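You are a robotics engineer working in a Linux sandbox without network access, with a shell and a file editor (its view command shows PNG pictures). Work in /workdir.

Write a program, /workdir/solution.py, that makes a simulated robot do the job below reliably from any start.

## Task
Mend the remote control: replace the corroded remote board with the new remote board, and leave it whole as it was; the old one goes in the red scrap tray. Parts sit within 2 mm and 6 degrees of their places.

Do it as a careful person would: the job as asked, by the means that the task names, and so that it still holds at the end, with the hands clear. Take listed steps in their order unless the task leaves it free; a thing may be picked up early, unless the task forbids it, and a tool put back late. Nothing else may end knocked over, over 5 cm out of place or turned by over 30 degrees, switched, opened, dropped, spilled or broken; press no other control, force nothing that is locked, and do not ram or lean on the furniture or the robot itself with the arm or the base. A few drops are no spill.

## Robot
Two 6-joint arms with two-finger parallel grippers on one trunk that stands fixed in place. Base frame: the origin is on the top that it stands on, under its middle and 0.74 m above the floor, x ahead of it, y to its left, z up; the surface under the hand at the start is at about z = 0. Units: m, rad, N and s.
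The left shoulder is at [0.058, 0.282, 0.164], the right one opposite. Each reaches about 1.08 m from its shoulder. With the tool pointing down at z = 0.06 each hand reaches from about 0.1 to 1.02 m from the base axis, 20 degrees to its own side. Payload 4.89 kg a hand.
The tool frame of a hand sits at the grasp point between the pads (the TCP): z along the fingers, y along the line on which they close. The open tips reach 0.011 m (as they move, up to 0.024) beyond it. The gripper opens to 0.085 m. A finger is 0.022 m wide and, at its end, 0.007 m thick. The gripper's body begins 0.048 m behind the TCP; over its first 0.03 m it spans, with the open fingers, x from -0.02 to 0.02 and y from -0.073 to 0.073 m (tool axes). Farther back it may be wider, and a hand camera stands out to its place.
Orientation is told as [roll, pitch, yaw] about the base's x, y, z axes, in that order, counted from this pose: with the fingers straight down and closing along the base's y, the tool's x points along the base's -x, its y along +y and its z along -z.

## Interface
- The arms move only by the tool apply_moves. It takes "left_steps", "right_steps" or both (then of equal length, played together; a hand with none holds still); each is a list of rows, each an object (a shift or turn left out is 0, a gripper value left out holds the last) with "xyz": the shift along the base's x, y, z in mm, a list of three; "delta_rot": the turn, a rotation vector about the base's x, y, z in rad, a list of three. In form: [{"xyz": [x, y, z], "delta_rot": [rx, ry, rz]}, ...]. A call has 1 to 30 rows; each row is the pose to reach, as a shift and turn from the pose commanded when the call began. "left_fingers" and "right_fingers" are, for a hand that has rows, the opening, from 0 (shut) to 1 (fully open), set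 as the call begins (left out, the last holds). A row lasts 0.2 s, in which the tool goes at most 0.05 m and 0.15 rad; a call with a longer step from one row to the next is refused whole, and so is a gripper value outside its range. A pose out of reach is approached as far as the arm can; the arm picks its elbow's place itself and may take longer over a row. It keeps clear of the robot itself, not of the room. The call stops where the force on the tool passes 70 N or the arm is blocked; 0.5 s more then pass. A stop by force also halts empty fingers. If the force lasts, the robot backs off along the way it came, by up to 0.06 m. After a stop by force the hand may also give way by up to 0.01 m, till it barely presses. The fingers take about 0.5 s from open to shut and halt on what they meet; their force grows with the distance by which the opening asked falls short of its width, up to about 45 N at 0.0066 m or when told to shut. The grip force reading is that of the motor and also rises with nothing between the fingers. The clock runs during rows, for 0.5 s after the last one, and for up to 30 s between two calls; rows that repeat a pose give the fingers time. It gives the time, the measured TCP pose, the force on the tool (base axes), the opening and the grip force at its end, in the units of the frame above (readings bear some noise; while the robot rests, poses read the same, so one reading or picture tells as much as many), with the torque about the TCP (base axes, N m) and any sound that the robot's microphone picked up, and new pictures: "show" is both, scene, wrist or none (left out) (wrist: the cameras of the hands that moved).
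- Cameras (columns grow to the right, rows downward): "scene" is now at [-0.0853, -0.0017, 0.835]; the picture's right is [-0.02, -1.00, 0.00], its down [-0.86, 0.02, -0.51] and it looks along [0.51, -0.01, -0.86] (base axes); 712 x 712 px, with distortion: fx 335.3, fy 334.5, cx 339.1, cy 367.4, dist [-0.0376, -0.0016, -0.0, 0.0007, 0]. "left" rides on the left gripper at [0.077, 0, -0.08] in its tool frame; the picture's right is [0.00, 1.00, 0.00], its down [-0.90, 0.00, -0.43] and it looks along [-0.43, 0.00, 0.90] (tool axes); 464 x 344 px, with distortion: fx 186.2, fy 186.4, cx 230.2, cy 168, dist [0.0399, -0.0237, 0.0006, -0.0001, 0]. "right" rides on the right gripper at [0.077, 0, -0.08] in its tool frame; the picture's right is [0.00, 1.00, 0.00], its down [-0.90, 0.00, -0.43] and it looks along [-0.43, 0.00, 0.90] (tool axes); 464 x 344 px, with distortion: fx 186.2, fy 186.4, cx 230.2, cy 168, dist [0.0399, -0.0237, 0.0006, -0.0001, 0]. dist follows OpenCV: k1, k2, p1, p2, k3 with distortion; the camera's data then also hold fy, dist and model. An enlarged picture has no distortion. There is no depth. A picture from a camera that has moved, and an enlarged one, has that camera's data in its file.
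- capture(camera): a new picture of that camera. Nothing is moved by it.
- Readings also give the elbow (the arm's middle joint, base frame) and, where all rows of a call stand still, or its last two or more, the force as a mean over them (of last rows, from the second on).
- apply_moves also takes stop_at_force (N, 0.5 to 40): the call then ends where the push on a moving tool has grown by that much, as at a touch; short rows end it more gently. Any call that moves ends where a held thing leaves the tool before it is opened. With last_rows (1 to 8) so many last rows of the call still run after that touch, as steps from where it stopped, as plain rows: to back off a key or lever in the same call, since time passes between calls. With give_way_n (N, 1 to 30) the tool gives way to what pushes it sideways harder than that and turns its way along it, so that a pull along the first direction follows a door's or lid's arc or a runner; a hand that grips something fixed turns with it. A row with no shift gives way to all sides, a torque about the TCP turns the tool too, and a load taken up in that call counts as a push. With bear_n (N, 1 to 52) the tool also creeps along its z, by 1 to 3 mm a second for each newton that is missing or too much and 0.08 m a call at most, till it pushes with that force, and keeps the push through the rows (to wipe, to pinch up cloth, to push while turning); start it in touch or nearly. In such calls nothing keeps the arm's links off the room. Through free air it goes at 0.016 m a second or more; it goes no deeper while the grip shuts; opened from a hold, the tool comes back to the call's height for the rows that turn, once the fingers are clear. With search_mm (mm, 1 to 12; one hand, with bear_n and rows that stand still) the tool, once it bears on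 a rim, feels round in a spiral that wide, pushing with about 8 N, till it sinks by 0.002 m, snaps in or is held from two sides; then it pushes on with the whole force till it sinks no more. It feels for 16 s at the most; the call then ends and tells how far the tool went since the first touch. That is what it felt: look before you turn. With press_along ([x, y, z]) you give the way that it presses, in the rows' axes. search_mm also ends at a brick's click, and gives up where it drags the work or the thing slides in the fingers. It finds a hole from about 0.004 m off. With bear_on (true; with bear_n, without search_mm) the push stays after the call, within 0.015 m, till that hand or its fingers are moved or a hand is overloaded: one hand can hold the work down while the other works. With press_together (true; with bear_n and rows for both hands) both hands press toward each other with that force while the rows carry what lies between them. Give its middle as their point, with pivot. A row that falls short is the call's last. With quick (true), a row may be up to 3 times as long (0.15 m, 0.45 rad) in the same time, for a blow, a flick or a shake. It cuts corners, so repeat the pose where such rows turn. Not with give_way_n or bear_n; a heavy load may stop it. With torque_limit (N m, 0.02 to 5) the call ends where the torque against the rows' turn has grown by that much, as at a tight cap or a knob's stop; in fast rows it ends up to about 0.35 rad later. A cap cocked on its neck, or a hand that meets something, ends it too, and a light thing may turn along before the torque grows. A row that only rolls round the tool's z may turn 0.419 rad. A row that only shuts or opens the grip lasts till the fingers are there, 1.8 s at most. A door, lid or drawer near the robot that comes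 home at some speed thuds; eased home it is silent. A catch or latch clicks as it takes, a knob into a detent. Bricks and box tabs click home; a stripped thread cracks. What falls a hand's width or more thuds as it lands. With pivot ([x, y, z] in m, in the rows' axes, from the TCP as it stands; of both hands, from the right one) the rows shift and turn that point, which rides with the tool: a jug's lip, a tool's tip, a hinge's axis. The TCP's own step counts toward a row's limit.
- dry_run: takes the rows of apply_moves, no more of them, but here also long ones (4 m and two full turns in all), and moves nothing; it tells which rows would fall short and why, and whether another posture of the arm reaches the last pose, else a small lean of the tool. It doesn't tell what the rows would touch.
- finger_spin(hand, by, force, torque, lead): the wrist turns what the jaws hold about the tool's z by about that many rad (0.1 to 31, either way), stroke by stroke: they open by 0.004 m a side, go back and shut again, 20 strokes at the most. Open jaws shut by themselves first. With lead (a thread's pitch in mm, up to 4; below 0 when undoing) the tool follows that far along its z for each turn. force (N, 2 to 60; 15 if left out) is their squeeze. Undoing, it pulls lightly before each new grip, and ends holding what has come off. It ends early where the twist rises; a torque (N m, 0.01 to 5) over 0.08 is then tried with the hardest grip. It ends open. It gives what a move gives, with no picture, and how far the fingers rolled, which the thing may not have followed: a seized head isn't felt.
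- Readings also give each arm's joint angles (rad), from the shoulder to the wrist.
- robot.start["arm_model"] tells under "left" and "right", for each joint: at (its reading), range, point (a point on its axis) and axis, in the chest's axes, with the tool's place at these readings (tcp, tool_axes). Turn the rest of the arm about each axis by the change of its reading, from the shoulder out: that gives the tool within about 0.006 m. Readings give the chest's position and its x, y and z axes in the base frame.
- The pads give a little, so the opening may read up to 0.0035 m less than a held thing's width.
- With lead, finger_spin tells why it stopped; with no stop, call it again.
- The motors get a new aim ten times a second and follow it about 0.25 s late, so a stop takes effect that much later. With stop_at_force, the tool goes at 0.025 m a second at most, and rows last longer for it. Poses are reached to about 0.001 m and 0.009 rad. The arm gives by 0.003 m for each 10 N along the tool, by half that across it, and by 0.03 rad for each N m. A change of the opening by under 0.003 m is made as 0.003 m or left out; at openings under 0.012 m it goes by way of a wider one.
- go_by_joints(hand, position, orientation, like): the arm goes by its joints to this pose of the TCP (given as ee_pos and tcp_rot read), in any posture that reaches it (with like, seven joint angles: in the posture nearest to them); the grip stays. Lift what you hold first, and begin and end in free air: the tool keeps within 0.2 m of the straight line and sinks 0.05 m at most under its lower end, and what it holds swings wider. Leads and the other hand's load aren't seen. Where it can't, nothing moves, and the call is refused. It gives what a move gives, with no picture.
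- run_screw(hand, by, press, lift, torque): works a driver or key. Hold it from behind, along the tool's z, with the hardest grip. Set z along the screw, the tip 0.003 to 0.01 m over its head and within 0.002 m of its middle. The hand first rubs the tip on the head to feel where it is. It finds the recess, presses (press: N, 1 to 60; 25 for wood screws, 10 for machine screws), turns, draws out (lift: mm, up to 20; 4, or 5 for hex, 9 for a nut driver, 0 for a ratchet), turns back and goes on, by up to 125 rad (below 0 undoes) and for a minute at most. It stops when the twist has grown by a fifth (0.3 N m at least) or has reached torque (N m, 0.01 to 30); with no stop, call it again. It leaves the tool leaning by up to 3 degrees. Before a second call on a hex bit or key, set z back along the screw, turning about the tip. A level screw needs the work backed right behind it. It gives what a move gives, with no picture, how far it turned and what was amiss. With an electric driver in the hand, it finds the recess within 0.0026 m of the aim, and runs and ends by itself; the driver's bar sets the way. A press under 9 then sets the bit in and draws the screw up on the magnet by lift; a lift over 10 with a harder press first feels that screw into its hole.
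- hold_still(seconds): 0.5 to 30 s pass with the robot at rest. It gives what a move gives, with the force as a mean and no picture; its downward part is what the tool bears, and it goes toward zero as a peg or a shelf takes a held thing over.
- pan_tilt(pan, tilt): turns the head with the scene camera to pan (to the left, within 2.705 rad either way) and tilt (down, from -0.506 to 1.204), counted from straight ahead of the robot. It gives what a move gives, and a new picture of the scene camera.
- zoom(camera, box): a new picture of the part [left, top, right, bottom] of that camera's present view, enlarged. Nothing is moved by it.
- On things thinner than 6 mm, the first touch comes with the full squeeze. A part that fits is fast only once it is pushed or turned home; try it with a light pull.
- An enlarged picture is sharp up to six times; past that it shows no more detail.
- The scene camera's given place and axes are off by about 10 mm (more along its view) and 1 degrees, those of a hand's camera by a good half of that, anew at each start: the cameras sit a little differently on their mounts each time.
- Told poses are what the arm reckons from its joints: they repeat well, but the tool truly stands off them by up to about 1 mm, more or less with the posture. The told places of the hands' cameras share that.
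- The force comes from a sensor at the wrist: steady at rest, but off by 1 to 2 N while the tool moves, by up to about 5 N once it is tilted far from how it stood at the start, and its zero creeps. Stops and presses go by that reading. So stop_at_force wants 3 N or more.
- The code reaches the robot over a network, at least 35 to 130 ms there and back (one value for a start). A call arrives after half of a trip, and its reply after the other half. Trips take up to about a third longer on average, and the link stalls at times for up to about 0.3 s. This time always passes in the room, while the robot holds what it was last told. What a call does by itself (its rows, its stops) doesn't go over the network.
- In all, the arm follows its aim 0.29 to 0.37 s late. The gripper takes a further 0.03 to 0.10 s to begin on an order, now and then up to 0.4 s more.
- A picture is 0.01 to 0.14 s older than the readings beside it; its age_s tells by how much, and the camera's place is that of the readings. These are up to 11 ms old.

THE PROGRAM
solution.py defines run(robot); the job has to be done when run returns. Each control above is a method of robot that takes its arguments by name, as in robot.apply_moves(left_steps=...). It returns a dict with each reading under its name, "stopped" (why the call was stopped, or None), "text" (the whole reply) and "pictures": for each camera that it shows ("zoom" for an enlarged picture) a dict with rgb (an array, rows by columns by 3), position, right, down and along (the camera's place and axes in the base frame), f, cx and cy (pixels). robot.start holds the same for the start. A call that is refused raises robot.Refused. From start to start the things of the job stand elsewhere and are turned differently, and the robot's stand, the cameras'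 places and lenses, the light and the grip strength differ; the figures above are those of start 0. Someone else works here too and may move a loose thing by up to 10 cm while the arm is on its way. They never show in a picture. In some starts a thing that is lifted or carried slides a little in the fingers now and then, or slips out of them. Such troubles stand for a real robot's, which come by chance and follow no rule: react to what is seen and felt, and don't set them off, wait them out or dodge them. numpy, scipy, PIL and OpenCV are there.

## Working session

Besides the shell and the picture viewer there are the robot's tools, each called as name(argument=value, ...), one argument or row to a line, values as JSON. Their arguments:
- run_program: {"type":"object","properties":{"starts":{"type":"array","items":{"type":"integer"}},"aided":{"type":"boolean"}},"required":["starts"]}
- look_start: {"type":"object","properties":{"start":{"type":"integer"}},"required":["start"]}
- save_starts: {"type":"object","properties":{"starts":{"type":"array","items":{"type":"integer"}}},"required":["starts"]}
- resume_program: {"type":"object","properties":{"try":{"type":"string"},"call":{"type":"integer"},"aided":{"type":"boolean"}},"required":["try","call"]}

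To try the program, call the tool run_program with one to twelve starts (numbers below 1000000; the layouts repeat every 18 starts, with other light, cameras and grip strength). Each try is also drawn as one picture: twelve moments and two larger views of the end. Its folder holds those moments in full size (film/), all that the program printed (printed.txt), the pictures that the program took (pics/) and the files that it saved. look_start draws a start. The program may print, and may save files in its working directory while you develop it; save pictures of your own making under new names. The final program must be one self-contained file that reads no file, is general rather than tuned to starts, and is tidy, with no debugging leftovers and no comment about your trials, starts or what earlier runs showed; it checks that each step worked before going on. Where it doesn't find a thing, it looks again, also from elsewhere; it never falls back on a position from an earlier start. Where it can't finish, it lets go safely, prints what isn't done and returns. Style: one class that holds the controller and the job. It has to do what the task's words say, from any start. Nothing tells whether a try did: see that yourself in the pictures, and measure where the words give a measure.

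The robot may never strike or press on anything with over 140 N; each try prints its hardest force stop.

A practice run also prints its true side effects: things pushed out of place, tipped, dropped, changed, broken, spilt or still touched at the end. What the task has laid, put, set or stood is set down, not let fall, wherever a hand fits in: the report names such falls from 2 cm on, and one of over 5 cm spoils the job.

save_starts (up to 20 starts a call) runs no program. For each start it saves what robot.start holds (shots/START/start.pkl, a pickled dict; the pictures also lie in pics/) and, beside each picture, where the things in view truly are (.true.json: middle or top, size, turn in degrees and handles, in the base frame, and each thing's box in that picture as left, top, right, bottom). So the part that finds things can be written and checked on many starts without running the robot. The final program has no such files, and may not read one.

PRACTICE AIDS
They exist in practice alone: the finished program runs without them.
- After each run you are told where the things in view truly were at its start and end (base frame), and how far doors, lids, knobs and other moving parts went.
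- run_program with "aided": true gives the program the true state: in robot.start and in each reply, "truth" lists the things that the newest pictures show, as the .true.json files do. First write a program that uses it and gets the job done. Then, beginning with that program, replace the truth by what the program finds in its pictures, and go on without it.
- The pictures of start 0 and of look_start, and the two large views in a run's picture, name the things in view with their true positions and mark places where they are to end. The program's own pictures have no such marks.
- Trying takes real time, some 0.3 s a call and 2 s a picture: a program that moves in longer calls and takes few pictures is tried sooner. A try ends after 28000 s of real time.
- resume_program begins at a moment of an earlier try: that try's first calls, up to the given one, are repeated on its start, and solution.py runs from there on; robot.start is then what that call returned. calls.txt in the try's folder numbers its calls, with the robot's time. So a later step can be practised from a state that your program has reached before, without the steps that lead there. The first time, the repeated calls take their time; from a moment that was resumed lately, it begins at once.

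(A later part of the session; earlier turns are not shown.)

```bash
cd /workdir; wc dev/main.py dev/main_v6.py; sed -n 1,420p dev/main.py
```

```text
  1190   7304  61751 dev/main.py
  1185   7245  61285 dev/main_v6.py
  2375  14549 123036 total
"""Mend the remote control: change its corroded board for the new one.

One hand holds the remote by its battery end while the other pulls the face plate off. That other
hand then moves the keypad aside, puts the old board in the scrap tray, fits the new board, the
keypad and the face plate, and presses the plate till it snaps. Things are found by fitting models
of their edges to the pictures; the working hand's camera is calibrated first.

Poses are 4 x 4 matrices in the base frame. A thing's origin is the middle of its underside, its x
runs along its length and its z points up. The remote's origin lies midway between its two pins,
and its x points to the battery end.
"""
from collections import namedtuple
from operator import itemgetter
from types import SimpleNamespace

import cv2
import numpy as np
from numpy.linalg import inv, norm
from scipy.optimize import least_squares
from scipy.spatial.transform import Rotation

MM = 0.001
FULL_OPENING = 0.0853
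FINGERS_DOWN = np.diag([-1.0, 1.0, -1.0, 1.0])
WORK_ZONE = (0.08, 0.62, -0.45, 0.48)
JOB_BOARD_THICKNESS = 7 * MM
CARRY_HEIGHT = 41 * MM
LOOK_HEIGHT = 52 * MM

SIZE = {name: np.array(size) * MM for name, size in {
    "job board": (600, 240, 0), "scrap tray": (170, 85, 18), "rest": (100, 20, 8),
    "remote": (185, 50, 30), "body": (185, 50, 27), "face plate": (143, 50, 11.9),
    "keypad": (130, 38, 2), "old board": (130, 38, 1.6), "new board": (130, 38, 1.6)}.items()}
BODY_MIDDLE = 20 * MM
BATTERY_END = 92 * MM
RIB_PITCH = 57.5 * MM
TRAY_FLOOR = 4 * MM
# Height of each part's underside over the body's, when the part is in its place.
SEAT = {"face plate": 13 * MM, "keypad": 20 * MM, "old board": 18.4 * MM, "new board": 18.4 * MM}
# How a part is gripped: the width between the faces that are held, the height of the fingertips over
# its underside and the most that will do, the opening asked for, and the place along it. An upright
# grip is for a part that leans: the hand does not lean with it, but reaches down to the floor.
Grip = namedtuple("Grip", "width tips highest squeeze along upright", defaults=[False])
GRIP = {name: Grip(*np.array(values) * MM) for name, values in {
    "face plate": (50, 3.5, 10, 40, 0), "keypad": (38, -3, -2, 19, 7.25),
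    "old board": (38, -4, 1.5, 34, 0), "new board": (38, -4, 1.5, 34, 0)}.items()}
# The soft keypad is held by its sheet or, where the fingertips cannot get under that, by its outer keys.
BY_KEYS = Grip(*np.array((31.4, 2.5, 7, 16, 7.25)) * MM)
KEY_PITCH, KEYS_HEIGHT = 14.5 * MM, 10 * MM
FINGER_ROOM = 8 * MM

# Weights of red, green and blue whose sum rises from the inside of an edge to its outside.
CUES = {"pale": (-1, 0, 0), "black": (-0.9, 0, 1.3), "hole": (0.6, 0.4, 0),
        "old board": (-0.15, -1, 0.45), "new board": (0, -1, 0.75),
        "pad on green": (-0.8, 1, 0), "pad on brown": (1, 0, -0.8), "red": (-1, 1, 0),
        "green": (1, -1, 0), "blue": (1, 0, -1), "yellow": (-0.5, -0.5, 1)}
# How far a fit may stray from its guess: along and about the thing's x, y and z.
STANDING = np.array([0.02, 0.02, 0.0002, 0.0005, 0.0005, 0.1])
LOOSE = np.array([0.02, 0.02, 0.01, 0.03, 0.03, 0.1])
LEANING = np.array([0.02, 0.02, 0.01, 0.3, 0.15, 0.1])
SAME_HEADING = np.array([0.005, 0.005, 0.0002, 0.0005, 0.0005, 0.002])
# A fit is a pose and its quality. A fair fit may lack one end, for want of contrast.
GOOD_FIT, SURE_FIT, FAIR_FIT, WEAK_FIT = 0.8, 0.7, 0.53, 0.45
COST, QUALITY = itemgetter(0), itemgetter(1)


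class RemoteMender:
    """The controller and the job. InterruptedError ends one attempt, RuntimeError the job."""

    def __init__(self, robot):
        self.robot = robot
        self.reply = robot.start
        self.aims = {hand: self.tool(hand) for hand in ("left", "right")}
        self.sounds = []
        self.shapes = self.build_shapes()
        self.places = {}
        self.floor = JOB_BOARD_THICKNESS
        self.hand, self.helper = "left", "right"
        self.mount, self.calibrated = np.eye(4), False
        self.held, self.grip, self.in_hand = None, None, None
        self.misses = 0

    # ------------------------------------------------------------------ the job

    def mend(self):
        steps = [
            ("find the remote and the new board", self.survey),
            ("calibrate the hand's camera", self.calibrate),
            ("find the scrap tray and the rests", self.map_surroundings),
            ("take the face plate off", lambda: self.set_aside("face plate")),
            ("take the keypad out", self.take_keypad_out),
            ("put the old board in the scrap tray", self.scrap_old_board),
            ("fit the new board", lambda: self.fit_part("new board")),
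            ("fit the keypad", lambda: self.fit_part("keypad")),
            ("snap the face plate on", self.close_up)]
        for index, (what, step) in enumerate(steps):
            try:
                self.persist(what, step)
            except (RuntimeError, self.robot.Refused) as error:
                print(f"Stopped: {error}.")
                print("Not done:", "; ".join(what for what, _ in steps[index:]))
                break
        else:
            print("The remote is mended, and the old board is in the scrap tray.")
        self.withdraw()

    def persist(self, what, step):
        for attempt in range(20):
            try:
                if self.held and attempt % 5 == 4:
                    self.put_down()
                return step()
            except InterruptedError as upset:
                print(f"Trying again to {what}: {upset}.")
        raise RuntimeError(f"could not {what}")

    def survey(self):
        """Find the work, and give it to the hand on the face plate's side."""
        self.park(self.helper)
        self.search_from_above("remote")
        if self.places["remote"][1, 0] > 0:
            self.hand, self.helper = "right", "left"
        self.search_from_above("new board")
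        self.park(self.helper)

    def map_surroundings(self):
        view = self.search_from_above("job board")
        found = self.find(self.shapes["rest"], self.places["job board"], view,
                          SIZE["job board"][:2] / 2, [0], STANDING, 1.5 * MM, 8)
        rests = [self.places["new board"]]
        for place, quality in found:
            if quality > SURE_FIT and all(norm((place - other)[:2, 3]) > 0.06 for other in rests):
                rests.append(place)
        for index, place in enumerate(rests):
            name = f"rest {index}"
            self.places[name] = self.on_floor(place)
            if index:
                self.track(name, self.look_at(name))
        self.search_from_above("scrap tray")

    def set_aside(self, name):
        if "remote" in self.places:
            self.pull_face_plate()
        self.take(name)
        self.set_down(self.free_spot(name))
        self.locate(name)
        if self.distance_to("body", self.footprint(name)).min() < 0:
            raise InterruptedError(f"the {name} still lies on the remote")

    def pull_face_plate(self):
        """The plate is snapped to a loose body, so the other hand holds the battery end down."""
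        self.grasp("remote")
        remote = self.places["body"] = self.places["remote"]
        grip = self.aims[self.hand]
        lean = remote @ self.pose((BATTERY_END, 0, 14 * MM), (0, 0.4, 0))
        hold = self.tool_at(lean @ self.pose(turn=(0, 0, np.pi)), SIZE["body"][1])
        above = hold @ self.pose((0, 0, -0.09))
        try:
            self.move(self.helper, above, **self.fingers(self.helper, 0.066))
            self.move(self.helper, hold @ self.pose((0, 0, -0.025)))
            self.approach(self.helper, hold)
            if abs(self.set_fingers(self.helper, 0) - SIZE["body"][1]) > 4 * MM:
                raise InterruptedError("the battery end is not between the fingers")
            self.sounds.clear()
            for lift in np.arange(6, 25, 6) * MM:
                self.command(self.hand, self.raised(grip, lift), 0.008)
                if "pop" in self.sounds or self.lift_since(grip) > 15 * MM:
                    del self.places["remote"]
                    for name in ("face plate", "keypad", "old board"):
                        self.places[name] = self.raised(remote, SEAT[name])
                    self.rise()
                    break
        finally:
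            if "remote" in self.places:
                self.command(self.hand, grip, 0.01)
                self.let_go()
            self.set_fingers(self.helper, 0.066)
            self.command(self.helper, above, 0.1)
            self.park(self.helper)
        if "remote" in self.places:
            raise InterruptedError("the face plate did not come off")
        self.centre_camera()

    def take_keypad_out(self):
        """Its keys are a poor hold, so it is first laid across the board, where its sheet stands free."""
        if self.held is None:
            self.grasp("keypad")
            if self.grip.width == BY_KEYS.width and self.over_body():
                self.check_load()
                turned = self.places["body"] @ self.pose((0, 0, SEAT["keypad"]), (0, 0, self.side() * np.pi / 2))
                across = turned @ self.pose((12 * MM, 0, 0))
                self.move(self.hand, self.tool_for(self.raised(across, 9 * MM)), 0.09)
                self.lower(across)
        self.set_aside("keypad")

    def scrap_old_board(self):
        if self.held is None and self.in_tray():
            return
        self.take("old board")
        self.sight("scrap tray", 0)
        # Close to its shoulder, the arm gets down only if the hand leans a little away from it.
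        self.set_down(self.first_in_reach([
            self.places["scrap tray"] @ self.pose((x * MM, 0, TRAY_FLOOR), (0, 0.05 * np.sign(x), 0))
            for x in (0, 5, -5, 10, -10)]))
        if not self.in_tray():
            raise InterruptedError("the old board does not lie inside the tray")

    def in_tray(self):
        self.locate("scrap tray")
        self.locate("old board")
        outline = self.footprint("old board")
        return (self.distance_to("scrap tray", outline).max() < -2 * MM
                and outline[:, 2].max() < self.floor + TRAY_FLOOR + 5 * MM)

    def fit_part(self, name):
        self.lay_in(name, 3 * MM if name == "keypad" else 1.3 * MM)
        view = self.locate(name)
        part = self.places[name] if name == "keypad" else self.facing(self.places[name], self.places["body"])
        if not self.refine("body", view, STANDING):
            self.locate("body")
        seat = self.raised(self.places["body"], SEAT[name])
        error = self.apply(part, self.corners(name)) - self.apply(seat, self.corners(name))
        if norm(error[:, :2], axis=1).max() > 1.6 * MM or error[:, 2].max() > 2.2 * MM:
            raise InterruptedError(f"the {name} does not sit in its place")

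    def lay_in(self, name, slack):
        """Lower a part on to its seat in the body; it may come to rest so much above it."""
        self.take(name)
        self.sight("body", 23 * MM)
        # The face plate goes down a little clear of the battery cover, and the keys guide it home.
        seat = self.places["body"] @ self.pose((-MM if name == "face plate" else 0, 0, SEAT[name]))
        self.carry(self.raised(seat, 17 * MM))
        self.check_hold(self.look().shows_hold)
        if name == "keypad":
            # The fingertips under the squashed sheet come down on the board first.
            seat = self.raised(seat, max(0, -self.tips_on(self.in_hand)[2]))
        for gap in (8.5 * MM, 4.5 * MM):
            self.approach(self.hand, self.tool_for(self.raised(seat, gap)))
        self.feel(self.tool_for(self.raised(seat, -2.5 * MM)))
        if self.held_pose()[2, 3] - seat[2, 3] > slack:
            raise InterruptedError(f"the {name} stopped short of its seat")
        self.let_go()

    def sight(self, name, past):
        """Measure a thing afresh with the load over it, so far past it that its end shows."""
        self.check_hold()
        for _ in range(2):
            self.carry(self.places[name] @ self.pose((past, 0, CARRY_HEIGHT)))
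            if self.refine(name, self.look(), SAME_HEADING):
                return
            self.locate(name)

    def close_up(self):
        """Lay the face plate on, then press on its margins till it snaps and lies at its old height."""
        if "remote" not in self.places:
            self.lay_in("face plate", 3.2 * MM)
            self.places["remote"] = self.places["body"]
        home = self.floor + SEAT["face plate"] + SIZE["face plate"][2]
        for force in (32, 45):
            self.locate("remote")
            self.touch_face_plate(self.places["remote"])
            self.stay(self.hand, 15, bear_n=force)
            self.move(self.hand, self.raised(self.tool(self.hand), 9 * MM), 0.03)
            if self.touch_face_plate(self.places["remote"]) < home + 0.8 * MM:
                return
        self.grasp("remote")
        self.places["body"] = self.places.pop("remote")
        raise InterruptedError("the face plate did not snap home")

    def withdraw(self):
        """Set down whatever is still held, and take both hands clear."""
        try:
            if self.held:
                self.put_down()
            self.park(self.hand)
            self.park(self.helper)
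        except (InterruptedError, RuntimeError, self.robot.Refused) as error:
            print(f"The hands could not be withdrawn: {error}.")

    # ------------------------------------------------------------------ handling parts

    def take(self, name):
        """End with the part in the hand at carrying height, and with its pose in the hand known."""
        if self.held is None:
            self.grasp(name)
        self.rise()
        self.check_load()

    def over_body(self):
        return self.distance_to("body", self.held_pose()[None, :3, 3])[0] < 0

    def check_load(self):
        """Look at what has been lifted: the body must not hang from it."""
        view, name = self.look(), self.held
        if self.over_body():
            hanging, standing = (self.fit(self.shapes["body"], place, view, STANDING)[1] for place in (
                self.held_pose() @ self.pose((0, 0, -SEAT[name])), self.places["body"]))
            if hanging > max(GOOD_FIT, standing + 0.1):
                self.put_down()
                raise InterruptedError(f"the body came up with the {name}")

    def check_hold(self, seen=True):
        """A load that is held by its end, or askew, is set down so that it can be taken anew."""
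        name = self.held
        if not seen or abs(self.in_hand[0, 3]) > 25 * MM or norm(self.in_hand[2, :2]) > 0.15:
            self.set_down(self.free_spot(name))
            raise InterruptedError(f"the {name} needed a better grip")

    def grasp(self, name):
        """Take a part by its sides; of the remote, that part is the face plate."""
        part = "face plate" if name == "remote" else name
        if name != "remote":
            # The body may have been moved; it may also be hidden by a fallen part.
            self.track("body", self.look_at("body"))
        self.locate(name)
        if name in ("old board", "new board"):
            self.make_room(name)
        grip = self.choose_grip(name)
        self.misses += 1
        if grip is None or (self.misses % 4 == 0 and not self.seated(name)):
            self.push_clear(name)
            raise InterruptedError(f"the {name} had to be pushed clear first")
        self.grip = grip
        over = self.lying(name, grip.upright) @ self.pose((grip.along, 0, SIZE[part][2] + 6 * MM))
        self.travel(self.tool_at(self.raised(over, 11 * MM), grip.width), opening=grip.width + FINGER_ROOM)
        self.approach(self.hand, self.tool_at(over, grip.width))
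        if not grip.upright and not self.refine(name, self.look(), LOOSE):
            raise InterruptedError(f"the {name} is no longer where it was")
        place = self.lying(name, grip.upright)
        tips = self.tip_height(name, place, grip)
        goal = self.tool_at(place @ self.pose((grip.along, 0, tips)), grip.width)
        if grip.tips < 0 and tips > -2 * MM:
            self.approach(self.hand, self.raised(goal, 2 * MM))
            self.feel(self.raised(goal, -3 * MM))
        else:
            self.approach(self.hand, goal)
        self.in_hand = inv(self.tool(self.hand)) @ place
        if part == "keypad" and self.set_fingers(self.hand, 0.77 * grip.width) < 0.9 * grip.width:
            # Squashed hard, its holes would clamp the pins, so it is eased off them first.
            self.command(self.hand, self.raised(goal, 9 * MM), 0.02)
        widest = 0.8 * grip.width if part == "keypad" else SIZE[part][1] + 2.5 * MM
        if self.set_fingers(self.hand, grip.squeeze) > widest or not self.gripping():
            self.let_go()
            raise InterruptedError(f"the fingers did not close on the {part}")
        self.held, self.misses = part, 0

    def seated(self, name):
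        return name == "remote" or self.distance_to("body", self.footprint(name)).max() < 0

    def parts_in_body(self):
        return [part for part in GRIP if self.seated(part)]

    def lying(self, name, upright=False):
        """The pose of the part to be gripped. Seen about flat on a known surface, it lies exactly so."""
        place = self.level(self.places[name])
        if name == "remote":
            return self.raised(place, SEAT["face plate"])
        if upright:
            return self.on_floor(self.places[name] @ self.pose((0, 0, SIZE[name][2] / 2)))
        if self.places[name][2, 2] < np.cos(0.05):
            return self.places[name]
        under = self.relief(self.footprint(name), name)
        for level, doubt in ((self.floor + SEAT[name], 2.2 * MM), (under.max(), 2.2 * MM), (under.min(), np.inf)):
            if -doubt < place[2, 3] - level < 1.2 * MM:
                return self.raised(place, level - place[2, 3])
        return place

    def choose_grip(self, name):
        """A grip for which the fingers have room, if there is one. After two misses, the next best."""
        usual = GRIP.get(name, GRIP["face plate"])
        span = np.abs(self.level(self.places[name])[:3, 1] @ self.places[name][:3, :3]) @ SIZE[name]
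        upright = usual._replace(width=span, squeeze=span - 4 * MM, upright=True)
        for way in (usual, BY_KEYS if name == "keypad" else upright):
            place = self.lying(name, way.upright)
            grips = self.roomy_grips(name, place, way)
            if grips and (place[2, 2] > 0.999 or self.in_reach(self.tool_at(place, way.width))):
                return grips[self.misses // 2 % len(grips)]
        return None

    def roomy_grips(self, name, place, way):
        """The grips of one kind that the fingers have room for, from the part's middle outward."""
        spots = way.along + KEY_PITCH * np.array([0, -1, 1, -2, 2, -3, 3, -4, 4])
        grips = [way._replace(along=along) for along in spots if abs(along) < 60 * MM]
        return [grip for grip in grips if self.tip_height(name, place, grip) < grip.highest]

    def tip_height(self, name, place, grip):
        """How high over a part's underside the fingertips have to stay, for what lies under them."""
        if name == "remote":
            return grip.tips
        points = self.apply(place, [
            (grip.along + x * MM, side * (grip.width / 2 + y * MM), z * MM) for x in (-12, -6, 0, 6, 12)
            for y, z in ((-2, 0), (1, 0), (4, 0), (8, 0), (12, 0), (15, 9)) for side in (-1, 1)])
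        return max(grip.tips, (self.relief(points, name) - points[:, 2]).max() + 0.3 * MM)

    def make_room(self, name):
        """If a board lies flat, close beside the body or the tray, spread the fingers to edge these away."""
        place, grip = self.lying(name), GRIP[name]
        swept = self.apply(place, self.grid(0.03, grip.width + 5 * FINGER_ROOM))
        loose = [other for other in ("body", "scrap tray") if self.distance_to(other, swept).min() < 0]
        flat = max(place[2, 3], self.relief(swept, name, *loose).max()) < self.floor + MM
        if flat and self.tip_height(name, place, grip) > grip.highest:
            tool = self.tool_at(self.raised(place, SIZE[name][2] + MM), 0)
            self.travel(self.raised(tool, 16 * MM), opening=0)
            self.approach(self.hand, tool)
            for room in (3 * FINGER_ROOM, FINGER_ROOM):
                self.set_fingers(self.hand, grip.width + room)
            for moved in (*loose, name):
                self.locate(moved)

    def push_clear(self, name):
        """With shut fingers, push a part off what it leans on, or out to where there is room beside it."""
        pushes = sorted((min((self.plan_push(name, edge, aside * MM) for aside in (0, -22, 22)), key=COST)
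                         for edge in range(4)), key=COST)
        pushes = [push for push in pushes if COST(push) < 2] or pushes[:1]
        _, start, far = pushes[self.misses // 3 % len(pushes)]
        tool, ahead = self.tool_at(self.facing(start, self.heading()), 0), start[:3, 1]
        self.travel(self.raised(tool, 16 * MM), opening=0)
        # The fingertips glide just over a floor, which they feel for, or over what stands on it.
        if self.feel(self.raised(tool, 0.8 * MM if start[2, 3] > self.floor + 3 * MM else -3 * MM)):
            self.move(self.hand, self.raised(self.aims[self.hand], 0.8 * MM))
```

```bash
cd /workdir; dev/lg.sh 67 22 | sed -n '/SHIFT ..body/,$p' | head -40; echo ------; dev/lg.sh 67 30 | sed -n '/SHIFT ..body/,$p' | head -40; cat dev/shift.py; cat dev/lg.sh
```

```text
#82 SHIFT ['body', 'keypad', 'old board'] 0.089 0.13
#82 ===== take the keypad out
#86 REJECT [0.11, 0.1, 0.05, 0.32] body tilt 0.0 | ERR xy [ -2.6 -80.7] z 0.2 yaw -0.3 (tilt 0)
#90 ACCEPT [0.1, 0.08, 0.05, 0.09] keypad tilt 2.6 | ERR xy [-1.3 0.2] z -0.7 yaw 0.3 (tilt 0)
#93 ACCEPT [1.0, 0.23, 0.18] keypad tilt 0.6 | ERR xy [-0.3 -0.2] z 0.4 yaw -0.4 (tilt 0)
#97 ACCEPT [1.0] keypad tilt 0.6 | ERR xy [-0.1 0.4] z 0.4 yaw -0.4 (tilt 0)
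#102 Trying again to take the keypad out: the fingers did not close on the keypad.
#105 REJECT [0.08, 0.08, 0.08, 0.38] body tilt 0.0 | ERR xy [ -1. -25.2] z 0.2 yaw -0.3 (tilt 0)
#109 ACCEPT [1.0, 0.22, 0.17] keypad tilt 0.5 | ERR xy [-0.2 -0.1] z 0.3 yaw -0.5 (tilt 0)
#118 ACCEPT [1.0] keypad tilt 0.6 | ERR xy [-0.3 0.3] z 0.7 yaw -0.5 (tilt 0)
#123 Trying again to take the keypad out: the fingers did not close on the keypad.
#126 REJECT [0.11, 0.08, 0.05, 0.35] body tilt 0.0 | ERR xy [ -2.8 -96.6] z 0.2 yaw -0.3 (tilt 0)
#130 ACCEPT [0.99, 0.24, 0.22] keypad tilt 0.7 | ERR xy [-0.2 0.1] z 0.5 yaw -0.5 (tilt 0)
#139 ACCEPT [1.0] keypad tilt 0.8 | ERR xy [-0.1 0.6] z 0.6 yaw -0.5 (tilt 0)
#148 Trying again to take the keypad out: the fingers did not close on the keypad.
#151 REJECT [0.11, 0.1, 0.08, 0.35] body tilt 0.0 | ERR xy [ 131.7 -170.1] z 0.2 yaw 4.4 (tilt 0)
#155 ACCEPT [0.99, 0.23, 0.17] keypad tilt 0.6 | ERR xy [-0.2 -0.1] z 0.2 yaw -0.5 (tilt 0)
#175 Trying again to take the keypad out: the keypad had to be pushed clear first.
#178 REJECT [0.09, 0.08, 0.08, 0.31] body tilt 0.0 | ERR xy [ -2.4 -80.6] z 0.2 yaw -0.3 (tilt 0)
#182 ACCEPT [1.0, 0.23, 0.21] keypad tilt 0.7 | ERR xy [-0.1 0.2] z 0.5 yaw -0.5 (tilt 0)
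#187 ACCEPT [0.99] keypad tilt 0.7 | ERR xy [0.1 0.1] z 0.4 yaw -0.5 (tilt 0)
#193 Trying again to take the keypad out: the fingers did not close on the keypad.
#196 REJECT [0.1, 0.1, 0.09, 0.39] body tilt 0.0 | ERR xy [ -1.2 -25.6] z 0.2 yaw -0.4 (tilt 0)
#200 ACCEPT [1.0, 0.24, 0.2] keypad tilt 0.6 | ERR xy [ 0.2 -0.1] z 0.4 yaw -0.3 (tilt 0)
#206 ACCEPT [0.96] keypad tilt 0.6 | ERR xy [ 0. -0.1] z 0.2 yaw -0.3 (tilt 0)
#212 Trying again to take the keypad out: the fingers did not close on the keypad.
#215 REJECT [0.11, 0.08, 0.05, 0.37] body tilt 0.0 | ERR xy [ -2.6 -96.9] z 0.2 yaw -0.3 (tilt 0)
#219 ACCEPT [1.0, 0.23, 0.2] keypad tilt 0.6 | ERR xy [-0.3 -0.1] z 0.6 yaw -0.5 (tilt 0)
#224 ACCEPT [0.98] keypad tilt 0.9 | ERR xy [-0.3 0.3] z 1.2 yaw -0.5 (tilt 0)
#229 Trying again to take the keypad out: the fingers did not close on the keypad.
#232 REJECT [0.09, 0.08, 0.08, 0.41] body tilt 0.0 | ERR xy [ -1.1 -25.7] z 0.2 yaw -0.4 (tilt 0)
#236 ACCEPT [0.99, 0.23, 0.17] keypad tilt 0.4 | ERR xy [-0.6 -0.4] z 0.6 yaw -0.3 (tilt 0)
#255 Trying again to take the keypad out: the keypad had to be pushed clear first.
#258 REJECT [0.11, 0.09, 0.05, 0.46] body tilt 0.0 | ERR xy [ 1.5 -24.6] z 0.2 yaw -0.4 (tilt 0)
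#262 ACCEPT [0.96, 0.22, 0.21] keypad tilt 0.7 | ERR xy [-0.3 -0.3] z 0.5 yaw -0.1 (tilt 0)
#267 ACCEPT [0.96] keypad tilt 0.4 | ERR xy [ 0. -0.5] z 0.3 yaw -0.2 (tilt 0)
#272 Trying again to take the keypad out: the fingers did not close on the keypad.
#275 REJECT [0.08, 0.05, 0.04, 0.46] body tilt 0.0 | ERR xy [ 0.9 -24.8] z 0.2 yaw -0.4 (tilt 0)
#279 ACCEPT [0.98, 0.2, 0.17] keypad tilt 0.4 | ERR xy [-0.3 -0.5] z 0.7 yaw -0.2 (tilt 0)
#284 ACCEPT [0.96] keypad tilt 0.2 | ERR xy [-0.2 -0.7] z 0.3 yaw -0.2 (tilt 0)
------
#89 SHIFT ['body', 'keypad', 'old board'] 0.065 0.24
#89 ===== take the keypad out
#93 REJECT [0.26, 0.16, 0.1, 0.42] body tilt 0.0 | ERR xy [ 101.6 -169.5] z -0.2 yaw -19.3 (tilt 0)
#97 ACCEPT [0.12, 0.1, 0.1, 0.13] keypad tilt 1.5 | ERR xy [-1.5 1.2] z -0.9 yaw -0.5 (tilt 0)
#100 ACCEPT [1.0, 0.24, 0.16] keypad tilt 0.4 | ERR xy [-1.2 0.5] z -0.3 yaw -0.6 (tilt 0)
#104 ACCEPT [1.0] keypad tilt 0.9 | ERR xy [-1.2 1. ] z 0.1 yaw -0.6 (tilt 0)
#110 Trying again to take the keypad out: the fingers did not close on the keypad.
#113 REJECT [0.16, 0.14, 0.12, 0.33] body tilt 0.0 | ERR xy [ 101.7 -169.1] z -0.1 yaw -19.3 (tilt 0)
#117 ACCEPT [0.96, 0.24, 0.19] keypad tilt 0.4 | ERR xy [-0.7 0.8] z -0.1 yaw 0.0 (tilt 0)
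#124 ACCEPT [0.92] keypad tilt 0.7 | ERR xy [-1.1 1.5] z 0.4 yaw 0.0 (tilt 0)
#132 Trying again to take the keypad out: the fingers did not close on the keypad.
#135 REJECT [0.14, 0.13, 0.11, 0.33] body tilt 0.0 | ERR xy [ 20.7 -47.8] z -0.2 yaw 0.0 (tilt 0)
#139 ACCEPT [1.0, 0.24, 0.18] keypad tilt 0.2 | ERR xy [-1.3 0.8] z 0.1 yaw -0.1 (tilt 0)
#144 ACCEPT [0.87] keypad tilt 0.8 | ERR xy [-2. 1.7] z 0.4 yaw -0.1 (tilt 0)
#153 Trying again to take the keypad out: the fingers did not close on the keypad.
#156 REJECT [0.17, 0.13, 0.11, 0.39] body tilt 0.0 | ERR xy [ 100.8 -173.4] z -0.2 yaw -19.3 (tilt 0)
#160 ACCEPT [1.0, 0.25, 0.18] keypad tilt 0.9 | ERR xy [-1. 0.5] z -0.2 yaw -0.1 (tilt 0)
#179 Trying again to take the keypad out: the keypad had to be pushed clear first.
#182 REJECT [0.13, 0.11, 0.1, 0.35] body tilt 0.0 | ERR xy [ 93.9 -172.3] z -0.2 yaw -16.3 (tilt 0)
#186 ACCEPT [1.0, 0.24, 0.18] keypad tilt 0.5 | ERR xy [-1.4 1. ] z -0.3 yaw -0.2 (tilt 0)
#191 ACCEPT [0.76] keypad tilt 1.0 | ERR xy [-2.2 2.4] z 0.5 yaw -0.2 (tilt 0)
#196 Trying again to take the keypad out: the fingers did not close on the keypad.
#199 REJECT [0.14, 0.12, 0.09, 0.37] body tilt 0.0 | ERR xy [ 93.6 -172.5] z -0.2 yaw -16.3 (tilt 0)
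#203 ACCEPT [1.0, 0.24, 0.21] keypad tilt 0.4 | ERR xy [-0.3 1. ] z -0.3 yaw -0.2 (tilt 0)
#208 ACCEPT [0.76] keypad tilt 1.1 | ERR xy [-1.2 1.8] z 0.3 yaw -0.2 (tilt 0)
#213 Trying again to take the keypad out: the fingers did not close on the keypad.
#216 REJECT [0.18, 0.12, 0.08, 0.35] body tilt 0.0 | ERR xy [ 93.5 -172.3] z -0.2 yaw -16.3 (tilt 0)
#220 ACCEPT [0.98, 0.24, 0.18] keypad tilt 0.5 | ERR xy [-1.7 0.8] z -0.0 yaw -0.3 (tilt 0)
#226 ACCEPT [1.0] keypad tilt 0.9 | ERR xy [-1.8 1.5] z 0.5 yaw -0.4 (tilt 0)
#233 Trying again to take the keypad out: the fingers did not close on the keypad.
#236 REJECT [0.15, 0.12, 0.11, 0.35] body tilt 0.0 | ERR xy [ 92.3 -171.8] z -0.2 yaw -16.3 (tilt 0)
#240 ACCEPT [0.96, 0.24, 0.18] keypad tilt 0.5 | ERR xy [-0.7 1. ] z -0.4 yaw -0.3 (tilt 0)
#259 Trying again to take the keypad out: the keypad had to be pushed clear first.
#262 REJECT [0.16, 0.11, 0.11, 0.37] body tilt 0.0 | ERR xy [ 65.8 -168.5] z -0.2 yaw -4.2 (tilt 0)
#266 ACCEPT [0.26, 0.2, 0.12, 0.22] keypad tilt 1.0 | ERR xy [-1.1 0.6] z -0.4 yaw 0.3 (tilt 0)
#271 ACCEPT [1.0] keypad tilt 0.7 | ERR xy [-0.6 0.7] z 0.3 yaw -0.3 (tilt 0)
#276 Trying again to take the keypad out: the fingers did not close on the keypad.
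#279 REJECT [0.14, 0.13, 0.1, 0.35] body tilt 0.0 | ERR xy [ 65.8 -168.3] z -0.2 yaw -4.2 (tilt 0)
#283 ACCEPT [1.0, 0.23, 0.18] keypad tilt 0.5 | ERR xy [-1.3 0.4] z -0.2 yaw -0.4 (tilt 0)
#288 ACCEPT [1.0] keypad tilt 0.9 | ERR xy [-1.4 0.3] z -0.1 yaw -0.4 (tilt 0)


class Shifter(Dbg):
    def shake(self, names):
        names = [n for n in names if n in self.places]
        if not names or self.rng.random() > CHANCE:
            return
        a, r, t = self.rng.uniform(0, 2 * np.pi), self.rng.uniform(0.03, 0.1), self.rng.uniform(-0.4, 0.4)
        c = self.places[names[0]][:3, 3] * (1, 1, 0)
        move = self.pose(c + (r * np.cos(a), r * np.sin(a), 0), (0, 0, t)) @ self.pose(-c)
        for n in names:
            self.places[n] = move @ self.places[n]
        builtins.print(f"<{names[0]} {r * 100:.0f}cm #{self.robot.n}>", end=" ")
        print("SHIFT", names, round(r, 3), round(t, 2))

    def stack(self):
        return ["body"] + [p for p in GRIP if p != self.held and self.seated(p)]

    def persist(self, what, step):
        if what.startswith("calib"):
            self.shake(["new board"]); self.shake(["remote"])
        elif what.startswith("take the face"):
            self.shake(["remote"])
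        elif what.startswith("take the key"):
            self.shake(self.stack())
        elif what.startswith("put the old"):
            self.shake(self.stack()); self.shake(["scrap tray"])
        elif what.startswith("fit the new"):
            self.shake(["new board"])
        elif what.startswith("fit the key"):
            self.shake(["keypad"])
        elif what.startswith("snap"):
            self.shake(["face plate"])
        super().persist(what, step)

    def sight(self, name, past):
        if self.rng.random() < 0.6:
            self.shake(self.stack() if name == "body" else [name])
        super().sight(name, past)


def run(robot):
    m = Shifter(Spy(robot))
    m.rng = np.random.default_rng(int(robot.start["pictures"]["scene"]["rgb"].sum()) % 100000 + SEED)
    m.mend()
#!/bin/bash
# condensed log: lg.sh RUN START [width]
d=/workdir/runs/$(printf %03d $1)_start$2; f=$d/log.txt; [ -f $f ] || f=$d/printed.txt
awk '/^  #/{n=$1; if ($0 ~ /heard|stopped/ && $0 !~ /stop_at_force.: 4/) print substr($0,1,230); next}{print n, $0}' $f | sed -e 's/ at \[[^]]*\] yaw [-0-9.]*//' -e 's/, age [0-9]*//' -e 's/  */ /g' -e 's/stopped in row//' -e 's/ (left hand): the force on the tool changed.*//' | cut -c1-${3:-170}
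```

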